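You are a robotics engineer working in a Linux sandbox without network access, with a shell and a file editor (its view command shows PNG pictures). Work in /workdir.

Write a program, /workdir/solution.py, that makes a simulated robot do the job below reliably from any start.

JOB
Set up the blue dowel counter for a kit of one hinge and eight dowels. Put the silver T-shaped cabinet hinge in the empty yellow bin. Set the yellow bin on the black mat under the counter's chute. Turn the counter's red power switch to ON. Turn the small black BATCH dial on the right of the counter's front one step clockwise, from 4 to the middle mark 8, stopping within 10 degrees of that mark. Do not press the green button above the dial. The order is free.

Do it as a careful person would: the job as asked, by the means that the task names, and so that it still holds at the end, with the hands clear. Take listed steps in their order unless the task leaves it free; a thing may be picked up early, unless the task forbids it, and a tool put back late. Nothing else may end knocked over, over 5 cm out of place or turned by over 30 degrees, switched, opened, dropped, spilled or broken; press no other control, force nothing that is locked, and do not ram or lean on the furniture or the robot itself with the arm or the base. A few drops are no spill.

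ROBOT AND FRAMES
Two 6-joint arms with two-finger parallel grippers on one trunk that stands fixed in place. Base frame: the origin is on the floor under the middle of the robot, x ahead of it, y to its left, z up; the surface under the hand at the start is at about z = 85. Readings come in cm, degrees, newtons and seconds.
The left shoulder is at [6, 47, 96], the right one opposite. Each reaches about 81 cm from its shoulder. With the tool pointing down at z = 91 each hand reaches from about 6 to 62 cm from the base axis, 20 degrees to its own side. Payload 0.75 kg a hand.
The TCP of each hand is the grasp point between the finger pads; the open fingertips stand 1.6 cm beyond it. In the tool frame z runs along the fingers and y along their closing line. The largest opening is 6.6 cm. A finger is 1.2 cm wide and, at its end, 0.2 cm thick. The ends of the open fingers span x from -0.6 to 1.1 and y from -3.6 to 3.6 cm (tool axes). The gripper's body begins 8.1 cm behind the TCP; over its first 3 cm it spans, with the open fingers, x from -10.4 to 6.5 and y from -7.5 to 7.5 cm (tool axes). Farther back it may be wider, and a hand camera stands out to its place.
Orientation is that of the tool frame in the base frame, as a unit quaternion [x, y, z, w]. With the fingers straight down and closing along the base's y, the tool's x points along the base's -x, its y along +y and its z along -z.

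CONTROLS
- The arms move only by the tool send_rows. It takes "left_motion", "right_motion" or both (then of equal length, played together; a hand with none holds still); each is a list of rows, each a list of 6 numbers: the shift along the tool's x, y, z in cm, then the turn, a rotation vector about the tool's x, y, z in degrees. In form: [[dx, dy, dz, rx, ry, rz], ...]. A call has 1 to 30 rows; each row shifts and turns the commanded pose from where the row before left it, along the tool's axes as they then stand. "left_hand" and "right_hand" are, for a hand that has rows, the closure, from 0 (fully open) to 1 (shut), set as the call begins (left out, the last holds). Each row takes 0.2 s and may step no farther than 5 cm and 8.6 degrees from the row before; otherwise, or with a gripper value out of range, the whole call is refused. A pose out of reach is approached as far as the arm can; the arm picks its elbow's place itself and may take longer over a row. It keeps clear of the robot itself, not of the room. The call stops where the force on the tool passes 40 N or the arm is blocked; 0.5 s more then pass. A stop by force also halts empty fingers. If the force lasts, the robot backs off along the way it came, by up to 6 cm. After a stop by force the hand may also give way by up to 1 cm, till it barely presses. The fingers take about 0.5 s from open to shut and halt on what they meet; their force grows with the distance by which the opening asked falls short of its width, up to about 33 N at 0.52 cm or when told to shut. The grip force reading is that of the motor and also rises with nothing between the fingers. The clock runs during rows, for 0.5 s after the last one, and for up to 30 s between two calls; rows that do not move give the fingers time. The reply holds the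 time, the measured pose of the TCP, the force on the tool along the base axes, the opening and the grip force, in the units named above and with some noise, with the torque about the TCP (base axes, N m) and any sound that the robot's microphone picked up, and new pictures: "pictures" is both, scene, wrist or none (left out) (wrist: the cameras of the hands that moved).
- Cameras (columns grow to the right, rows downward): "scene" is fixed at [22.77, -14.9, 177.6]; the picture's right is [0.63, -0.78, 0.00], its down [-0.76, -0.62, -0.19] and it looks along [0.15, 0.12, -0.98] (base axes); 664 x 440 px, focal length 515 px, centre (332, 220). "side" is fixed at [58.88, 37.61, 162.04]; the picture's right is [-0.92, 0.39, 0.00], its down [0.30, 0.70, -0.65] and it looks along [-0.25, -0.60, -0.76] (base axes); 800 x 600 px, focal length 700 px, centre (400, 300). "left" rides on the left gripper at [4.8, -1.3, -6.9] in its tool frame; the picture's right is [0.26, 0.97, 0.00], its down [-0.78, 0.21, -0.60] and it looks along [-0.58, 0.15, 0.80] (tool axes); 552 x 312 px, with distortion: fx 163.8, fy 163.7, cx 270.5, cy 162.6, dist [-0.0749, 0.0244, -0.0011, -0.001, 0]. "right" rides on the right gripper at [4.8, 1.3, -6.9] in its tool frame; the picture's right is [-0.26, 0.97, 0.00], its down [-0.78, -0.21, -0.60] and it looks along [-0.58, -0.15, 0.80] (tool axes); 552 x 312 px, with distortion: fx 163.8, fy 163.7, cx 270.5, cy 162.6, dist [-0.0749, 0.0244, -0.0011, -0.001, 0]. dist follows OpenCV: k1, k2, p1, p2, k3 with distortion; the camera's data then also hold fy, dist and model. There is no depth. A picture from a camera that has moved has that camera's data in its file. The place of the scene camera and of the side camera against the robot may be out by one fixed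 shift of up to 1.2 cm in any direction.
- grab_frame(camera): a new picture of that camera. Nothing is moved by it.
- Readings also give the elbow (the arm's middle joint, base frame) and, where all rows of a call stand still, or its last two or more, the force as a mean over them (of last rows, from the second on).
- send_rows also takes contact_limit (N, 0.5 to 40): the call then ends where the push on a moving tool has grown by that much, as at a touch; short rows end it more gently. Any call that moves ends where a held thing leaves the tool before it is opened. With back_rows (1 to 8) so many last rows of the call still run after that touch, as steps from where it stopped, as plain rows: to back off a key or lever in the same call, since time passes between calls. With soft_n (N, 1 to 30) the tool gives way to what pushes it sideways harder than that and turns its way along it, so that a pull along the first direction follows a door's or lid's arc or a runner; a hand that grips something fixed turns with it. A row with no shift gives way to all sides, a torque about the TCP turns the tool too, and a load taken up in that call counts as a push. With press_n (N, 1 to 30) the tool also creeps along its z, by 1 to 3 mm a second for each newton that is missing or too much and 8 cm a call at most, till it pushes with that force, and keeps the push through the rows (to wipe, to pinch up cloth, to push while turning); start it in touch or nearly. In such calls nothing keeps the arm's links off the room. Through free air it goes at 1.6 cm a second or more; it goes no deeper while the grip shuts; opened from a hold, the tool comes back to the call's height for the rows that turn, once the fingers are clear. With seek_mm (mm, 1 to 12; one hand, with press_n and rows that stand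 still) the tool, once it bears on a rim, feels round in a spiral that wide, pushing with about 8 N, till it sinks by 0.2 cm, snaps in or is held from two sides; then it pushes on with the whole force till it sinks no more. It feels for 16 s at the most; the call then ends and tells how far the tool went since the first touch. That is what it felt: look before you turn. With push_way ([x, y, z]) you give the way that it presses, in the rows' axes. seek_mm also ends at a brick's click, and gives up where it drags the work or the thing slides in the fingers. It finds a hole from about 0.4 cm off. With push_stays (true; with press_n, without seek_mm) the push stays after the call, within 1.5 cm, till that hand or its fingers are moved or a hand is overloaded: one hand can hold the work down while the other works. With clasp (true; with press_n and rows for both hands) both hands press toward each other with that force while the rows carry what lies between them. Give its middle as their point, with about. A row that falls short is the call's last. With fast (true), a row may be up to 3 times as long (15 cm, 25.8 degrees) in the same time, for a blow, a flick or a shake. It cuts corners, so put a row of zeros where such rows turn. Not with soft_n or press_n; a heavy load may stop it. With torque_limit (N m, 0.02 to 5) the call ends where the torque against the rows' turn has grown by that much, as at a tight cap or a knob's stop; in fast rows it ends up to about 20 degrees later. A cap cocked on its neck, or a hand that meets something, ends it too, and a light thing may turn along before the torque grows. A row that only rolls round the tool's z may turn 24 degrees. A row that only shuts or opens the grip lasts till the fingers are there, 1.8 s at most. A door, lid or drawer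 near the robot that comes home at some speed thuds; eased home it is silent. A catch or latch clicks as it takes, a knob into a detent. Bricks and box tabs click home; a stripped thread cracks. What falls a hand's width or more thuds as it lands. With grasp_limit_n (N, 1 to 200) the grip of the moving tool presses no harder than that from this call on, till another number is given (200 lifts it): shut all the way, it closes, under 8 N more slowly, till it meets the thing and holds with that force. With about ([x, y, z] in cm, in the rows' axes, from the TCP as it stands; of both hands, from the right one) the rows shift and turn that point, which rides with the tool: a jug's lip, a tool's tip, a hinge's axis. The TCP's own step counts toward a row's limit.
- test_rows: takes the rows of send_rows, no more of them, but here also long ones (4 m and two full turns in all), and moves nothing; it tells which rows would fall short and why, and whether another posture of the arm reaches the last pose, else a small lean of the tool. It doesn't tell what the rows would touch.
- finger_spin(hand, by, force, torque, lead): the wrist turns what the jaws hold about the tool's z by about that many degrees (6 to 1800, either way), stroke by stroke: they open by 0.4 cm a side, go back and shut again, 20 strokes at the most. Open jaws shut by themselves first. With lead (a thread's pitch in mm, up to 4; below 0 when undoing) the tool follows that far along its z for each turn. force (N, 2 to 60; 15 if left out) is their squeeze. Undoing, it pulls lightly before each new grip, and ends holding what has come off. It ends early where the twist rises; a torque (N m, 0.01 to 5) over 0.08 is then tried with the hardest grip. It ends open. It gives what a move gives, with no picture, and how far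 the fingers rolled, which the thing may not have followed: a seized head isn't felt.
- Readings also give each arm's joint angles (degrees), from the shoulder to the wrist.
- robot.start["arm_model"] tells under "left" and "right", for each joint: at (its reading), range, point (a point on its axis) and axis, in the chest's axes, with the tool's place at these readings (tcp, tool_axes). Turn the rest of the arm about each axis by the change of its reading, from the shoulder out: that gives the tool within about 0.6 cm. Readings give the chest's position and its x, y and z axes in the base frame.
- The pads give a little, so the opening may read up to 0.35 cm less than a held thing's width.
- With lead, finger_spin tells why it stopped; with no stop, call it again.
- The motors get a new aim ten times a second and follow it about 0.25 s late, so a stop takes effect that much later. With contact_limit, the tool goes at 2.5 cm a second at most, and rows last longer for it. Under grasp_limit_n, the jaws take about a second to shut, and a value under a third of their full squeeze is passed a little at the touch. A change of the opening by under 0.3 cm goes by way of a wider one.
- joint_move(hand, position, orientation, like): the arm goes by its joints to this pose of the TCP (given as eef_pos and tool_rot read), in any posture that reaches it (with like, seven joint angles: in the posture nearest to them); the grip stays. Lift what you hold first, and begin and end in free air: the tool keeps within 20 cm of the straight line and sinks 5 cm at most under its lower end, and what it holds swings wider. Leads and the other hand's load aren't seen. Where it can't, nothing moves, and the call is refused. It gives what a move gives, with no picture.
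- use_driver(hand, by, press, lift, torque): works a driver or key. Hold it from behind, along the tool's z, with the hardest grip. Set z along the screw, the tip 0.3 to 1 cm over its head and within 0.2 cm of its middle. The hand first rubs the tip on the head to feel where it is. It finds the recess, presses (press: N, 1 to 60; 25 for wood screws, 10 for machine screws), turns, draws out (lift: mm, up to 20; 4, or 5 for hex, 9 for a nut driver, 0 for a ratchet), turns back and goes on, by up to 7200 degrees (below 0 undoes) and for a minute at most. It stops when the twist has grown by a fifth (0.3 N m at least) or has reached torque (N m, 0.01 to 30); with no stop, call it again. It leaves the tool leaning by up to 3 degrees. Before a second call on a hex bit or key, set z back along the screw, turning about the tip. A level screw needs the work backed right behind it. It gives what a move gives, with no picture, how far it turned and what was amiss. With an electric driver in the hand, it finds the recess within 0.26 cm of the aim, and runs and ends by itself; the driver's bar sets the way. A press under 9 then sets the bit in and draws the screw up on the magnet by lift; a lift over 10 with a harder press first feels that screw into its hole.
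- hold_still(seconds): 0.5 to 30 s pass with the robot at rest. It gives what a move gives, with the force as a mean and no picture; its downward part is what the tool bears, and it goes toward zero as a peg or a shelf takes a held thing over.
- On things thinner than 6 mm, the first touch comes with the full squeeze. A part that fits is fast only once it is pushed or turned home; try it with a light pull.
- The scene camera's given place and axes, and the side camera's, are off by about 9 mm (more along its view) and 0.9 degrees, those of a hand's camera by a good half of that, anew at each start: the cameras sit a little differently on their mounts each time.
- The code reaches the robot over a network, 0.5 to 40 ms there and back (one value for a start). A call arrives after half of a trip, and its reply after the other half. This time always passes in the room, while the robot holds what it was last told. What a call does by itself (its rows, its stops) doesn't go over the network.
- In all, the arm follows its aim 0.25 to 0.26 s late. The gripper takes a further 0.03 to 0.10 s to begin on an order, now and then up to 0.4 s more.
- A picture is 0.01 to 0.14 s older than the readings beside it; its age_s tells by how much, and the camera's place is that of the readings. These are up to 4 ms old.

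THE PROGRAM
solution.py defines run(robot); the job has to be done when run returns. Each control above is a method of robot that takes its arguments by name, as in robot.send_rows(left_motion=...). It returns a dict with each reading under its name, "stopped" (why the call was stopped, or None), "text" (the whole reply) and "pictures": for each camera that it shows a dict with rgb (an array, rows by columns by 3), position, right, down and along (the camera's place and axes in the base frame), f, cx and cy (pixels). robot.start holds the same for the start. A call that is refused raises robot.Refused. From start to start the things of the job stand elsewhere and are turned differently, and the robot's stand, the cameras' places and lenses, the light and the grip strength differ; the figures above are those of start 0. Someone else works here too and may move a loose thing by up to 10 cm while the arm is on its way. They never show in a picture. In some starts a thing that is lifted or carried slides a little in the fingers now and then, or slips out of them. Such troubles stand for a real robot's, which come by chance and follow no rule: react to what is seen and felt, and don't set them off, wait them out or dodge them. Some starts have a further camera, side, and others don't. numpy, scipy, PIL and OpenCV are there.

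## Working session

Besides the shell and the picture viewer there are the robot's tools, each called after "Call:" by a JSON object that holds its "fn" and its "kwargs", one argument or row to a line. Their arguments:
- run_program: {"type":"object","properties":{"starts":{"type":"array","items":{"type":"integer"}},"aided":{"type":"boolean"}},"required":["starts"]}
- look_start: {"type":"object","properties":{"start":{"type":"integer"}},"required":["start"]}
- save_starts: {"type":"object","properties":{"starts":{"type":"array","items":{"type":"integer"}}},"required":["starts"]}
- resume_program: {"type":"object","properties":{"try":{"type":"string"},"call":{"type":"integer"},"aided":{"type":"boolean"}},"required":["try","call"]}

Start 0 reads:
t: 0.0
left_eef_pos: [28.27, 6.22, 109.43]
left_tool_rot: [0.001, 1.0, 0.005, -0.003]
left_force: [1.2, -0.3, 0.2]
left_moment: [-0.05, 0.02, 0.01]
left_finger_gap: 6.61
left_grip_force: 0.2
left_joint angles: [61.3, 24.7, 0.0, 48.5, 0.1, 107.4, 61.2]
left_elbow: [14.6, 31.3, 120.79]
right_eef_pos: [30.61, -17.85, 109.57]
right_tool_rot: [0.0, 1.0, -0.004, -0.003]
right_force: [0.4, 0.0, -0.1]
right_moment: [-0.01, 0.01, -0.01]
right_finger_gap: 6.61
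right_grip_force: 0.0
right_joint angles: [49.8, 5.2, 0.0, 76.7, 0.0, 98.7, 49.8]
right_elbow: [11.61, -40.41, 125.3]
chest position: [-0.01, -0.01, 96.01]
chest axes: [[1.0, 0.0, 0.0], [0.0, 1.0, 0.0], [0.0, 0.0, 1.0]]
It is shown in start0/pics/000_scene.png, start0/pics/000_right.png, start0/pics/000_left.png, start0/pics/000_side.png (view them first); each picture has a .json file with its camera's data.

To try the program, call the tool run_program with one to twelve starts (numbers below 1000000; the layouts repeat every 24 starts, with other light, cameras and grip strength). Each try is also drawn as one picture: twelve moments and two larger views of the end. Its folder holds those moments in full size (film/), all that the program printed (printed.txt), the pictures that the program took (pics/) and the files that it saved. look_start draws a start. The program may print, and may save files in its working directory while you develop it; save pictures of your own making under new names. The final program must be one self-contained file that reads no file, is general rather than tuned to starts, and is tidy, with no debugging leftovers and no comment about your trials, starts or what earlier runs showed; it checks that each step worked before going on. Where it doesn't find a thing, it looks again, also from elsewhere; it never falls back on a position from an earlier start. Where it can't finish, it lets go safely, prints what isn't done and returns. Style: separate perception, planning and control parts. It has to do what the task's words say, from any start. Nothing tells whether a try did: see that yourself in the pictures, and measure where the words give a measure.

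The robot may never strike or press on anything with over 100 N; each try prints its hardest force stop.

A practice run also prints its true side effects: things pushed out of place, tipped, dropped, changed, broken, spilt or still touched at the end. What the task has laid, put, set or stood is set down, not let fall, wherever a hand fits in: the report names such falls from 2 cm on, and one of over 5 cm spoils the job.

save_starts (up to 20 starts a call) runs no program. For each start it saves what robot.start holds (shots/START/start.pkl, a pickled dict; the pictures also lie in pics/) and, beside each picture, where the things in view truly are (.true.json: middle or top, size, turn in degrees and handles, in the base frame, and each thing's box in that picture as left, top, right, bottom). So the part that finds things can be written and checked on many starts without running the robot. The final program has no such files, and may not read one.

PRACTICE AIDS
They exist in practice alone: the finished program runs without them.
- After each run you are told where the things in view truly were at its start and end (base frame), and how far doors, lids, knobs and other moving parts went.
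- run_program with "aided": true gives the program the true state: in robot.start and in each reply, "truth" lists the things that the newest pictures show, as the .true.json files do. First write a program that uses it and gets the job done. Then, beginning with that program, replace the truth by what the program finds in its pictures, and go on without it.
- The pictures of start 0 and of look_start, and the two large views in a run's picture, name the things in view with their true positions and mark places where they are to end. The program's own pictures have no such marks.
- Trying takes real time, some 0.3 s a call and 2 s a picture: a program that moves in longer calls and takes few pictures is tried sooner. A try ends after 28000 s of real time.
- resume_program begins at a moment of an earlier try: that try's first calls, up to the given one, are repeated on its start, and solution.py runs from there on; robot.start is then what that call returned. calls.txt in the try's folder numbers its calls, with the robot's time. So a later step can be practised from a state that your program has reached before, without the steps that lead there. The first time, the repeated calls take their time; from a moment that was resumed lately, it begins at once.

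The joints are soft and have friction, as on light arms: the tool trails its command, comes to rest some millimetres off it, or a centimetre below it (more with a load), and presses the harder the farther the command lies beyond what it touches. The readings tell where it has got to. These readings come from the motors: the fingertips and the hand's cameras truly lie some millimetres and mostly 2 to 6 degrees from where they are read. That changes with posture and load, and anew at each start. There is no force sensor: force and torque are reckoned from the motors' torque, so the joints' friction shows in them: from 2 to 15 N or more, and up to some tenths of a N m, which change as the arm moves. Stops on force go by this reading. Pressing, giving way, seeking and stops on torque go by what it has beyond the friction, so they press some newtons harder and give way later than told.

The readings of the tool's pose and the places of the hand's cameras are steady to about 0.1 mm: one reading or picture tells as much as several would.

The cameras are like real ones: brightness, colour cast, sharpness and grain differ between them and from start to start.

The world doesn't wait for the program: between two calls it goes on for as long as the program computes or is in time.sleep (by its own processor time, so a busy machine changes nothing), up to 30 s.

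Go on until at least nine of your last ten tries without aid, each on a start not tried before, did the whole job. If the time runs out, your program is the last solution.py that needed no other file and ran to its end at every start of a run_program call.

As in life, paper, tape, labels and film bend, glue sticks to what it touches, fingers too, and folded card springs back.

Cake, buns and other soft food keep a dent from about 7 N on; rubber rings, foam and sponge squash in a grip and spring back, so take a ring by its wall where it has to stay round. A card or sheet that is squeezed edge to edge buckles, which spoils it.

```bash
cd /workdir && ls -laR . | head -50 && cat start0/pics/*.json | head -100; nproc; free -g; python3 -c "import numpy, scipy, cv2, PIL; print(numpy.__version__, scipy.__version__, cv2.__version__, PIL.__version__)"
```

```text
.:
total 16
drwxr-xr-x  4 agent agent 4096 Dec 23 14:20 .
drwxr-xr-x 22 root  root  4096 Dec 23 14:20 ..
drwxr-xr-x  2 agent agent 4096 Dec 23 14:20 pics
drwxr-xr-x  3 agent agent 4096 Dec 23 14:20 start0

./pics:
total 8
drwxr-xr-x 2 agent agent 4096 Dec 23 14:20 .
drwxr-xr-x 4 agent agent 4096 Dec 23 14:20 ..

./start0:
total 12
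drwxr-xr-x 3 agent agent 4096 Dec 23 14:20 .
drwxr-xr-x 4 agent agent 4096 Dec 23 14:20 ..
drwxr-xr-x 2 agent agent 4096 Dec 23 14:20 pics

./start0/pics:
total 1632
drwxr-xr-x 2 agent agent   4096 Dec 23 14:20 .
drwxr-xr-x 3 agent agent   4096 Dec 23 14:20 ..
-rw-r--r-- 1 agent agent    274 Jan  1  1970 000_left.json
-rw-r--r-- 1 agent agent 266694 Jan  1  1970 000_left.png
-rw-r--r-- 1 agent agent    275 Jan  1  1970 000_right.json
-rw-r--r-- 1 agent agent 241324 Jan  1  1970 000_right.png
-rw-r--r-- 1 agent agent    194 Jan  1  1970 000_scene.json
-rw-r--r-- 1 agent agent 460992 Jan  1  1970 000_scene.png
-rw-r--r-- 1 agent agent    195 Jan  1  1970 000_side.json
-rw-r--r-- 1 agent agent 668888 Jan  1  1970 000_side.png
{"position": [23.49, 4.95, 116.42], "right": [-0.2539, 0.9672, 0.0099], "down": [0.7788, 0.1983, 0.5951], "along": [0.5736, 0.1588, -0.8035], "f": 163.8, "cx": 270.5, "cy": 162.6, "fy": 163.7, "dist": [-0.0749, 0.0244, -0.0011, -0.001, 0], "model": "radial", "age_s": 0.029}{"position": [25.9, -16.47, 116.52], "right": [0.2562, 0.9666, -0.009], "down": [0.7785, -0.2008, 0.5947], "along": [0.573, -0.1593, -0.8039], "f": 163.8, "cx": 270.5, "cy": 162.6, "fy": 163.7, "dist": [-0.0749, 0.0244, -0.0011, -0.001, 0], "model": "radial", "age_s": 0.022}{"position": [22.77, -14.9, 177.6], "right": [0.6303, -0.7764, 0.0], "down": [-0.7616, -0.6183, -0.1939], "along": [0.1505, 0.1222, -0.981], "f": 515.4, "cx": 332.0, "cy": 220.0, "age_s": 0.051}{"position": [58.88, 37.61, 162.04], "right": [-0.9209, 0.3897, 0.0], "down": [0.2968, 0.7014, -0.648], "along": [-0.2525, -0.5968, -0.7616], "f": 699.8, "cx": 400.0, "cy": 300.0, "age_s": 0.029}2
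               total        used        free      shared  buff/cache   available
Mem:               3           0           3           0           0           3
Swap:              0           0           0
2.3.5 1.16.1 4.12.0 12.3.0
```

View /workdir/start0/pics/000_scene.png

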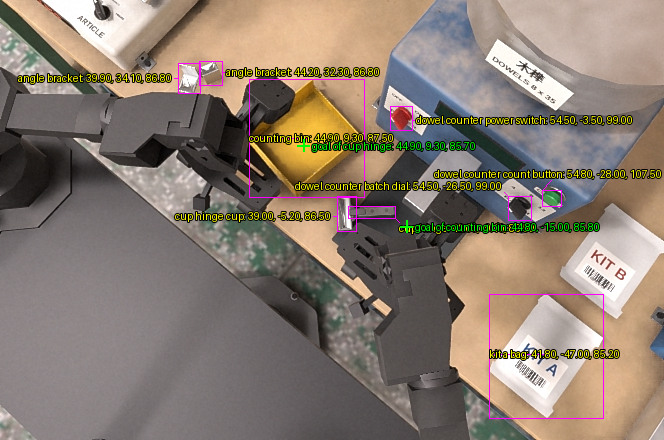

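View /workdir/start0/pics/000_side.png

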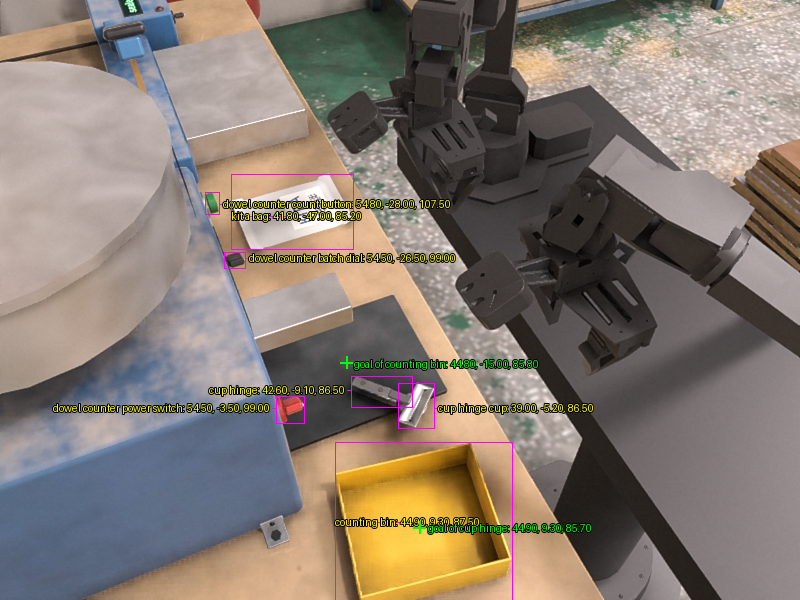

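View /workdir/start0/pics/000_left.png

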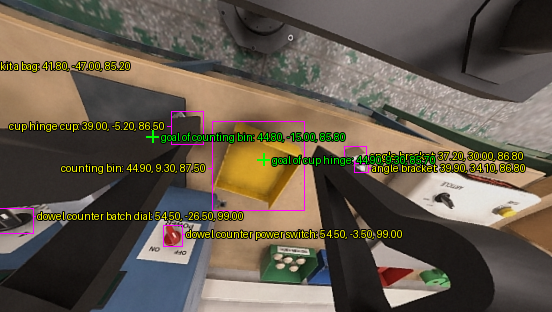

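View /workdir/start0/pics/000_right.png

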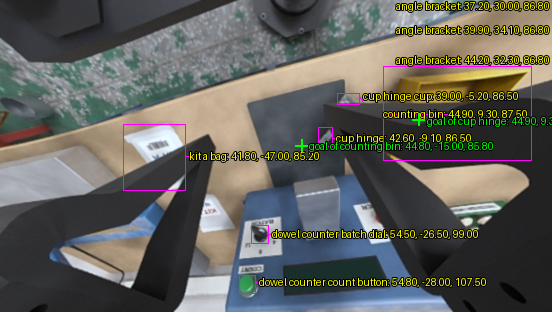

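Call:
{"fn": "save_starts", "kwargs": {
  "starts": [0,1,2,3,4,5,6,7,8,9,10,11,12,13,14,15,16,17,18,19]
}}

```text
shots/0: start.pkl, pics/000_scene.true.json, pics/000_right.true.json, pics/000_left.true.json, pics/000_side.true.json
shots/1: start.pkl, pics/000_scene.true.json, pics/000_right.true.json, pics/000_left.true.json, pics/000_side.true.json
shots/2: start.pkl, pics/000_scene.true.json, pics/000_right.true.json, pics/000_left.true.json, pics/000_side.true.json
shots/3: start.pkl, pics/000_scene.true.json, pics/000_right.true.json, pics/000_left.true.json, pics/000_side.true.json
shots/4: start.pkl, pics/000_scene.true.json, pics/000_right.true.json, pics/000_left.true.json, pics/000_side.true.json
shots/5: start.pkl, pics/000_scene.true.json, pics/000_right.true.json, pics/000_left.true.json, pics/000_side.true.json
shots/6: start.pkl, pics/000_scene.true.json, pics/000_right.true.json, pics/000_left.true.json, pics/000_side.true.json
shots/7: start.pkl, pics/000_scene.true.json, pics/000_right.true.json, pics/000_left.true.json, pics/000_side.true.json
shots/8: start.pkl, pics/000_scene.true.json, pics/000_right.true.json, pics/000_left.true.json, pics/000_side.true.json
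shots/9: start.pkl, pics/000_scene.true.json, pics/000_right.true.json, pics/000_left.true.json, pics/000_side.true.json
shots/10: start.pkl, pics/000_scene.true.json, pics/000_right.true.json, pics/000_left.true.json, pics/000_side.true.json
shots/11: start.pkl, pics/000_scene.true.json, pics/000_right.true.json, pics/000_left.true.json, pics/000_side.true.json
shots/12: start.pkl, pics/000_scene.true.json, pics/000_right.true.json, pics/000_left.true.json, pics/000_side.true.json
shots/13: start.pkl, pics/000_scene.true.json, pics/000_right.true.json, pics/000_left.true.json, pics/000_side.true.json
shots/14: start.pkl, pics/000_scene.true.json, pics/000_right.true.json, pics/000_left.true.json, pics/000_side.true.json
shots/15: start.pkl, pics/000_scene.true.json, pics/000_right.true.json, pics/000_left.true.json, pics/000_side.true.json
shots/16: start.pkl, pics/000_scene.true.json, pics/000_right.true.json, pics/000_left.true.json, pics/000_side.true.json
shots/17: start.pkl, pics/000_scene.true.json, pics/000_right.true.json, pics/000_left.true.json, pics/000_side.true.json
shots/18: start.pkl, pics/000_scene.true.json, pics/000_right.true.json, pics/000_left.true.json, pics/000_side.true.json
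shots/19: start.pkl, pics/000_scene.true.json, pics/000_right.true.json, pics/000_left.true.json, pics/000_side.true.json
```

```bash
cd /workdir && ls shots/0 shots/0/pics && cat shots/0/pics/000_scene.true.json && echo && cat shots/0/pics/000_side.true.json && python3 -c "
import pickle
s=pickle.load(open('shots/0/start.pkl','rb'))
for k,v in s.items():
    if k=='pictures':
        for c,p in v.items(): print(c,{a:(b if a!='rgb' else b.shape) for a,b in p.items()})
    else: print(k,v)
"
```

```text
shots/0:
pics
start.pkl

shots/0/pics:
000_left.json
000_left.png
000_left.true.json
000_right.json
000_right.png
000_right.true.json
000_scene.json
000_scene.png
000_scene.true.json
000_side.json
000_side.png
000_side.true.json
{"time_s": 0.0, "things": [{"name": "cup hinge", "centre": [42.6, -9.1, 86.5], "size": [6.6, 1.7, 1.5], "yaw": -48.0, "tilt": 0, "foot_top_z": [85.8, 87.3], "box": [348, 206, 395, 218]}, {"name": "counting bin", "centre": [44.9, 9.3, 87.5], "size": [14.0, 16.0, 5.0], "yaw": 80.0, "tilt": 0, "foot_top_z": [85.0, 90.0], "box": [249, 79, 364, 197]}, {"name": "dowel counter mat", "top": [44.8, -15.0, 85.8], "size": [16.0, 18.0], "yaw": -90.0}, {"name": "dowel counter power switch", "centre": [54.5, -3.5, 99.0], "handles": [[53.9, -3.5, 99.0]], "moves": "turns", "axis": [1.0, 0.0, 0.0], "pivot": [55.8, -3.5, 99.0], "now": 0.0, "shut_open": [0.0, 90.0], "box": [390, 106, 412, 130]}, {"name": "dowel counter batch dial", "centre": [54.5, -26.5, 99.0], "handles": [[53.9, -26.5, 99.0]], "moves": "turns", "axis": [1.0, 0.0, 0.0], "pivot": [55.8, -26.5, 99.0], "now": 0.0, "shut_open": [0.0, 120.0], "box": [508, 196, 531, 220]}, {"name": "dowel counter count button", "centre": [54.8, -28.0, 107.5], "handles": [[54.3, -28.0, 107.5]], "moves": "slides", "axis":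 [1.0, 0.0, 0.0], "now": -0.0, "shut_open": [0.0, 0.5], "box": [542, 190, 561, 206]}, {"name": "cup hinge cup", "centre": [39.0, -5.2, 86.5], "moves": "turns", "axis": [0.74, 0.68, 0.0], "pivot": [39.6, -5.9, 87.2], "now": -0.0, "shut_open": [0.0, 100.0], "box": [337, 196, 356, 231]}, {"name": "angle bracket", "centre": [37.2, 30.0, 86.8], "size": [4.0, 3.2, 3.6], "yaw": -147.0, "tilt": 0, "foot_top_z": [85.0, 88.6]}, {"name": "angle bracket", "centre": [44.2, 32.3, 86.8], "size": [4.0, 3.2, 3.6], "yaw": -115.0, "tilt": 0, "foot_top_z": [85.0, 88.6], "box": [199, 61, 222, 85]}, {"name": "angle bracket", "centre": [39.9, 34.1, 86.8], "size": [4.0, 3.2, 3.6], "yaw": 25.0, "tilt": 0, "foot_top_z": [85.0, 88.6], "box": [178, 63, 200, 93]}, {"name": "kit a bag", "centre": [41.8, -47.0, 85.2], "corners": [[33.4, -41.0, 85.8], [33.4, -53.0, 85.8], [50.2, -53.0, 85.8], [50.2, -41.0, 85.8]], "top_z": 85.8, "box": [489, 294, 603, 418]}]}
{"time_s": 0.0, "things": [{"name": "cup hinge", "centre": [42.6, -9.1, 86.5], "size": [6.6, 1.7, 1.5], "yaw": -48.0, "tilt": 0, "foot_top_z": [85.8, 87.3], "box": [351, 376, 412, 407]}, {"name": "counting bin", "centre": [44.9, 9.3, 87.5], "size": [14.0, 16.0, 5.0], "yaw": 80.0, "tilt": 0, "foot_top_z": [85.0, 90.0], "box": [335, 442, 512, 600]}, {"name": "dowel counter mat", "top": [44.8, -15.0, 85.8], "size": [16.0, 18.0], "yaw": -90.0}, {"name": "dowel counter power switch", "centre": [54.5, -3.5, 99.0], "handles": [[53.9, -3.5, 99.0]], "moves": "turns", "axis": [1.0, 0.0, 0.0], "pivot": [55.8, -3.5, 99.0], "now": 0.0, "shut_open": [0.0, 90.0], "box": [276, 396, 304, 423]}, {"name": "dowel counter batch dial", "centre": [54.5, -26.5, 99.0], "handles": [[53.9, -26.5, 99.0]], "moves": "turns", "axis": [1.0, 0.0, 0.0], "pivot": [55.8, -26.5, 99.0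], "now": 0.0, "shut_open": [0.0, 120.0], "box": [224, 252, 245, 268]}, {"name": "dowel counter count button", "centre": [54.8, -28.0, 107.5], "handles": [[54.3, -28.0, 107.5]], "moves": "slides", "axis": [1.0, 0.0, 0.0], "now": -0.0, "shut_open": [0.0, 0.5], "box": [205, 192, 219, 214]}, {"name": "cup hinge cup", "centre": [39.0, -5.2, 86.5], "moves": "turns", "axis": [0.74, 0.68, 0.0], "pivot": [39.6, -5.9, 87.2], "now": -0.0, "shut_open": [0.0, 100.0], "box": [398, 383, 434, 428]}, {"name": "angle bracket", "centre": [37.2, 30.0, 86.8], "size": [4.0, 3.2, 3.6], "yaw": -147.0, "tilt": 0, "foot_top_z": [85.0, 88.6]}, {"name": "angle bracket", "centre": [44.2, 32.3, 86.8], "size": [4.0, 3.2, 3.6], "yaw": -115.0, "tilt": 0, "foot_top_z": [85.0, 88.6]}, {"name": "angle bracket", "centre": [39.9, 34.1, 86.8], "size": [4.0, 3.2, 3.6], "yaw": 25.0, "tilt": 0, "foot_top_z": [85.0, 88.6]}, {"name": "kit a bag", "centre": [41.8, -47.0, 85.2], "corners": [[33.4, -41.0, 85.8], [33.4, -53.0, 85.8], [50.2, -53.0, 85.8], [50.2, -41.0, 85.8]], "top_z": 85.8, "box": [231, 174, 353, 249]}]}stopped None
text t: 0.0
left_eef_pos: [28.27, 6.22, 109.43]
left_tool_rot: [0.001, 1.0, 0.005, -0.003]
left_force: [1.2, -0.3, 0.2]
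left_moment: [-0.05, 0.02, 0.01]
left_finger_gap: 6.61
left_grip_force: 0.2
left_joint angles: [61.3, 24.7, 0.0, 48.5, 0.1, 107.4, 61.2]
left_elbow: [14.6, 31.3, 120.79]
right_eef_pos: [30.61, -17.85, 109.57]
right_tool_rot: [0.0, 1.0, -0.004, -0.003]
right_force: [0.4, 0.0, -0.1]
right_moment: [-0.01, 0.01, -0.01]
right_finger_gap: 6.61
right_grip_force: 0.0
right_joint angles: [49.8, 5.2, 0.0, 76.7, 0.0, 98.7, 49.8]
right_elbow: [11.61, -40.41, 125.3]
chest position: [-0.01, -0.01, 96.01]
chest axes: [[1.0, 0.0, 0.0], [0.0, 1.0, 0.0], [0.0, 0.0, 1.0]]
t 0.0
left_eef_pos [28.27, 6.22, 109.43]
left_tool_rot [0.001, 1.0, 0.005, -0.003]
left_force [1.2, -0.3, 0.2]
left_moment [-0.05, 0.02, 0.01]
left_finger_gap 6.61
left_grip_force 0.2
left_joint angles [61.3, 24.7, 0.0, 48.5, 0.1, 107.4, 61.2]
left_elbow [14.6, 31.3, 120.79]
right_eef_pos [30.61, -17.85, 109.57]
right_tool_rot [0.0, 1.0, -0.004, -0.003]
right_force [0.4, 0.0, -0.1]
right_moment [-0.01, 0.01, -0.01]
right_finger_gap 6.61
right_grip_force 0.0
right_joint angles [49.8, 5.2, 0.0, 76.7, 0.0, 98.7, 49.8]
right_elbow [11.61, -40.41, 125.3]
chest position [-0.01, -0.01, 96.01]
chest axes [[1.0, 0.0, 0.0], [0.0, 1.0, 0.0], [0.0, 0.0, 1.0]]
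scene {'position': array([ 22.77, -14.9 , 177.6 ]), 'right': array([ 0.6303, -0.7764,  0.    ]), 'down': array([-0.7616, -0.6183, -0.1939]), 'along': array([ 0.1505,  0.1222, -0.981 ]), 'f': 515.4, 'cx': 332.0, 'cy': 220.0, 'age_s': 0.051, 'rgb': (440, 664, 3)}
right {'position': array([ 25.9 , -16.47, 116.52]), 'right': array([ 0.2562,  0.9666, -0.009 ]), 'down': array([ 0.7785, -0.2008,  0.5947]), 'along': array([ 0.573 , -0.1593, -0.8039]), 'f': 163.8, 'cx': 270.5, 'cy': 162.6, 'fy': 163.7, 'dist': array([-0.0749,  0.0244, -0.0011, -0.001 ,  0.    ]), 'model': 'radial', 'age_s': 0.022, 'rgb': (312, 552, 3)}
left {'position': array([ 23.49,   4.95, 116.42]), 'right': array([-0.2539,  0.9672,  0.0099]), 'down': array([0.7788, 0.1983, 0.5951]), 'along': array([ 0.5736,  0.1588, -0.8035]), 'f': 163.8, 'cx': 270.5, 'cy': 162.6, 'fy': 163.7, 'dist': array([-0.0749,  0.0244, -0.0011, -0.001 ,  0.    ]), 'model': 'radial', 'age_s': 0.029, 'rgb': (312, 552, 3)}
side {'position': array([ 58.88,  37.61, 162.04]), 'right': array([-0.9209,  0.3897,  0.    ]), 'down': array([ 0.2968,  0.7014, -0.648 ]), 'along': array([-0.2525, -0.5968, -0.7616]), 'f': 699.8, 'cx': 400.0, 'cy': 300.0, 'age_s': 0.029, 'rgb': (600, 800, 3)}
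arm_model {'left': {'at': [61.33, 24.7, 0.0, 48.53, 0.07, 107.38, 61.22], 'range': [[-175.0, 175.0], [-104.0, 70.0], [0.0, 0.0], [2.0, 178.0], [-175.0, 175.0], [-105.0, 126.0], [-175.0, 175.0]], 'point': [[6.0, 47.0, -4.81], [6.0, 47.0, 0.0], [6.0, 47.0, 0.0], [14.61, 31.26, 24.77], [23.8, 14.46, 30.54], [28.39, 6.06, 33.43], [28.33, 6.15, 22.95]], 'axis': [[0.0, 0.0, -1.0], [0.8774, 0.4798, 0.0], [0.0, 0.0, 0.0], [0.8774, 0.4798, 0.0], [-0.4594, 0.84, -0.2886], [0.8775, 0.4795, -0.0011], [0.0061, -0.0088, 0.9999]], 'slides': [False, False, False, False, False, False, False], 'tcp': [28.28, 6.23, 13.45], 'tool_axes': [[-1.0, 0.0013, 0.0053], [0.0014, 1.0, 0.0088], [-0.0053, 0.0088, -0.9999]]}, 'right': {'at': [49.84, 5.21, 0.0, 76.71, -0.01, 98.69, 49.76], 'range': [[-175.0, 175.0], [-104.0, 70.0], [0.0, 0.0], [2.0, 178.0], [-175.0, 175.0], [-105.0, 126.0], [-175.0, 175.0]], 'point': [[6.0, -47.0, -4.8], [6.0, -47.0, 0.0], [6.0, -47.0, 0.0], [11.58, -40.39, 29.34], [24.35, -25.25, 32.15], [30.73, -17.69, 33.55], [30.66, -17.77, 23.08]], 'axis': [[0.0, 0.0, 1.0], [-0.7643, 0.6449, 0.0], [0.0, 0.0, 0.0], [-0.7643, 0.6449, 0.0], [0.6385, 0.7567, 0.1406], [-0.7643, 0.6449, -0.0001], [-0.0068, -0.0082, -0.9999]], 'slides': [False, False, False, False, False, False, False], 'tcp': [30.61, -17.85, 13.58], 'tool_axes': [[-1.0, -0.0006, 0.006], [-0.0006, 1.0, -0.0082], [-0.006, -0.0082, -0.9999]]}}
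```

Call:
{"fn": "save_starts", "kwargs": {
  "starts": [20,21,22,23,24,25,26,27,28,29,30,31,32,33,34,35,36,37,38,39]
}}

```text
shots/20: start.pkl, pics/000_scene.true.json, pics/000_right.true.json, pics/000_left.true.json, pics/000_side.true.json
shots/21: start.pkl, pics/000_scene.true.json, pics/000_right.true.json, pics/000_left.true.json, pics/000_side.true.json
shots/22: start.pkl, pics/000_scene.true.json, pics/000_right.true.json, pics/000_left.true.json, pics/000_side.true.json
shots/23: start.pkl, pics/000_scene.true.json, pics/000_right.true.json, pics/000_left.true.json, pics/000_side.true.json
shots/24: start.pkl, pics/000_scene.true.json, pics/000_right.true.json, pics/000_left.true.json, pics/000_side.true.json
shots/25: start.pkl, pics/000_scene.true.json, pics/000_right.true.json, pics/000_left.true.json, pics/000_side.true.json
shots/26: start.pkl, pics/000_scene.true.json, pics/000_right.true.json, pics/000_left.true.json, pics/000_side.true.json
shots/27: start.pkl, pics/000_scene.true.json, pics/000_right.true.json, pics/000_left.true.json, pics/000_side.true.json
shots/28: start.pkl, pics/000_scene.true.json, pics/000_right.true.json, pics/000_left.true.json, pics/000_side.true.json
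shots/29: start.pkl, pics/000_scene.true.json, pics/000_right.true.json, pics/000_left.true.json, pics/000_side.true.json
shots/30: start.pkl, pics/000_scene.true.json, pics/000_right.true.json, pics/000_left.true.json, pics/000_side.true.json
shots/31: start.pkl, pics/000_scene.true.json, pics/000_right.true.json, pics/000_left.true.json, pics/000_side.true.json
shots/32: start.pkl, pics/000_scene.true.json, pics/000_right.true.json, pics/000_left.true.json, pics/000_side.true.json
shots/33: start.pkl, pics/000_scene.true.json, pics/000_right.true.json, pics/000_left.true.json, pics/000_side.true.json
shots/34: start.pkl, pics/000_scene.true.json, pics/000_right.true.json, pics/000_left.true.json, pics/000_side.true.json
shots/35: start.pkl, pics/000_scene.true.json, pics/000_right.true.json, pics/000_left.true.json, pics/000_side.true.json
shots/36: start.pkl, pics/000_scene.true.json, pics/000_right.true.json, pics/000_left.true.json, pics/000_side.true.json
shots/37: start.pkl, pics/000_scene.true.json, pics/000_right.true.json, pics/000_left.true.json, pics/000_side.true.json
shots/38: start.pkl, pics/000_scene.true.json, pics/000_right.true.json, pics/000_left.true.json, pics/000_side.true.json
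shots/39: start.pkl, pics/000_scene.true.json, pics/000_right.true.json, pics/000_left.true.json, pics/000_side.true.json
```

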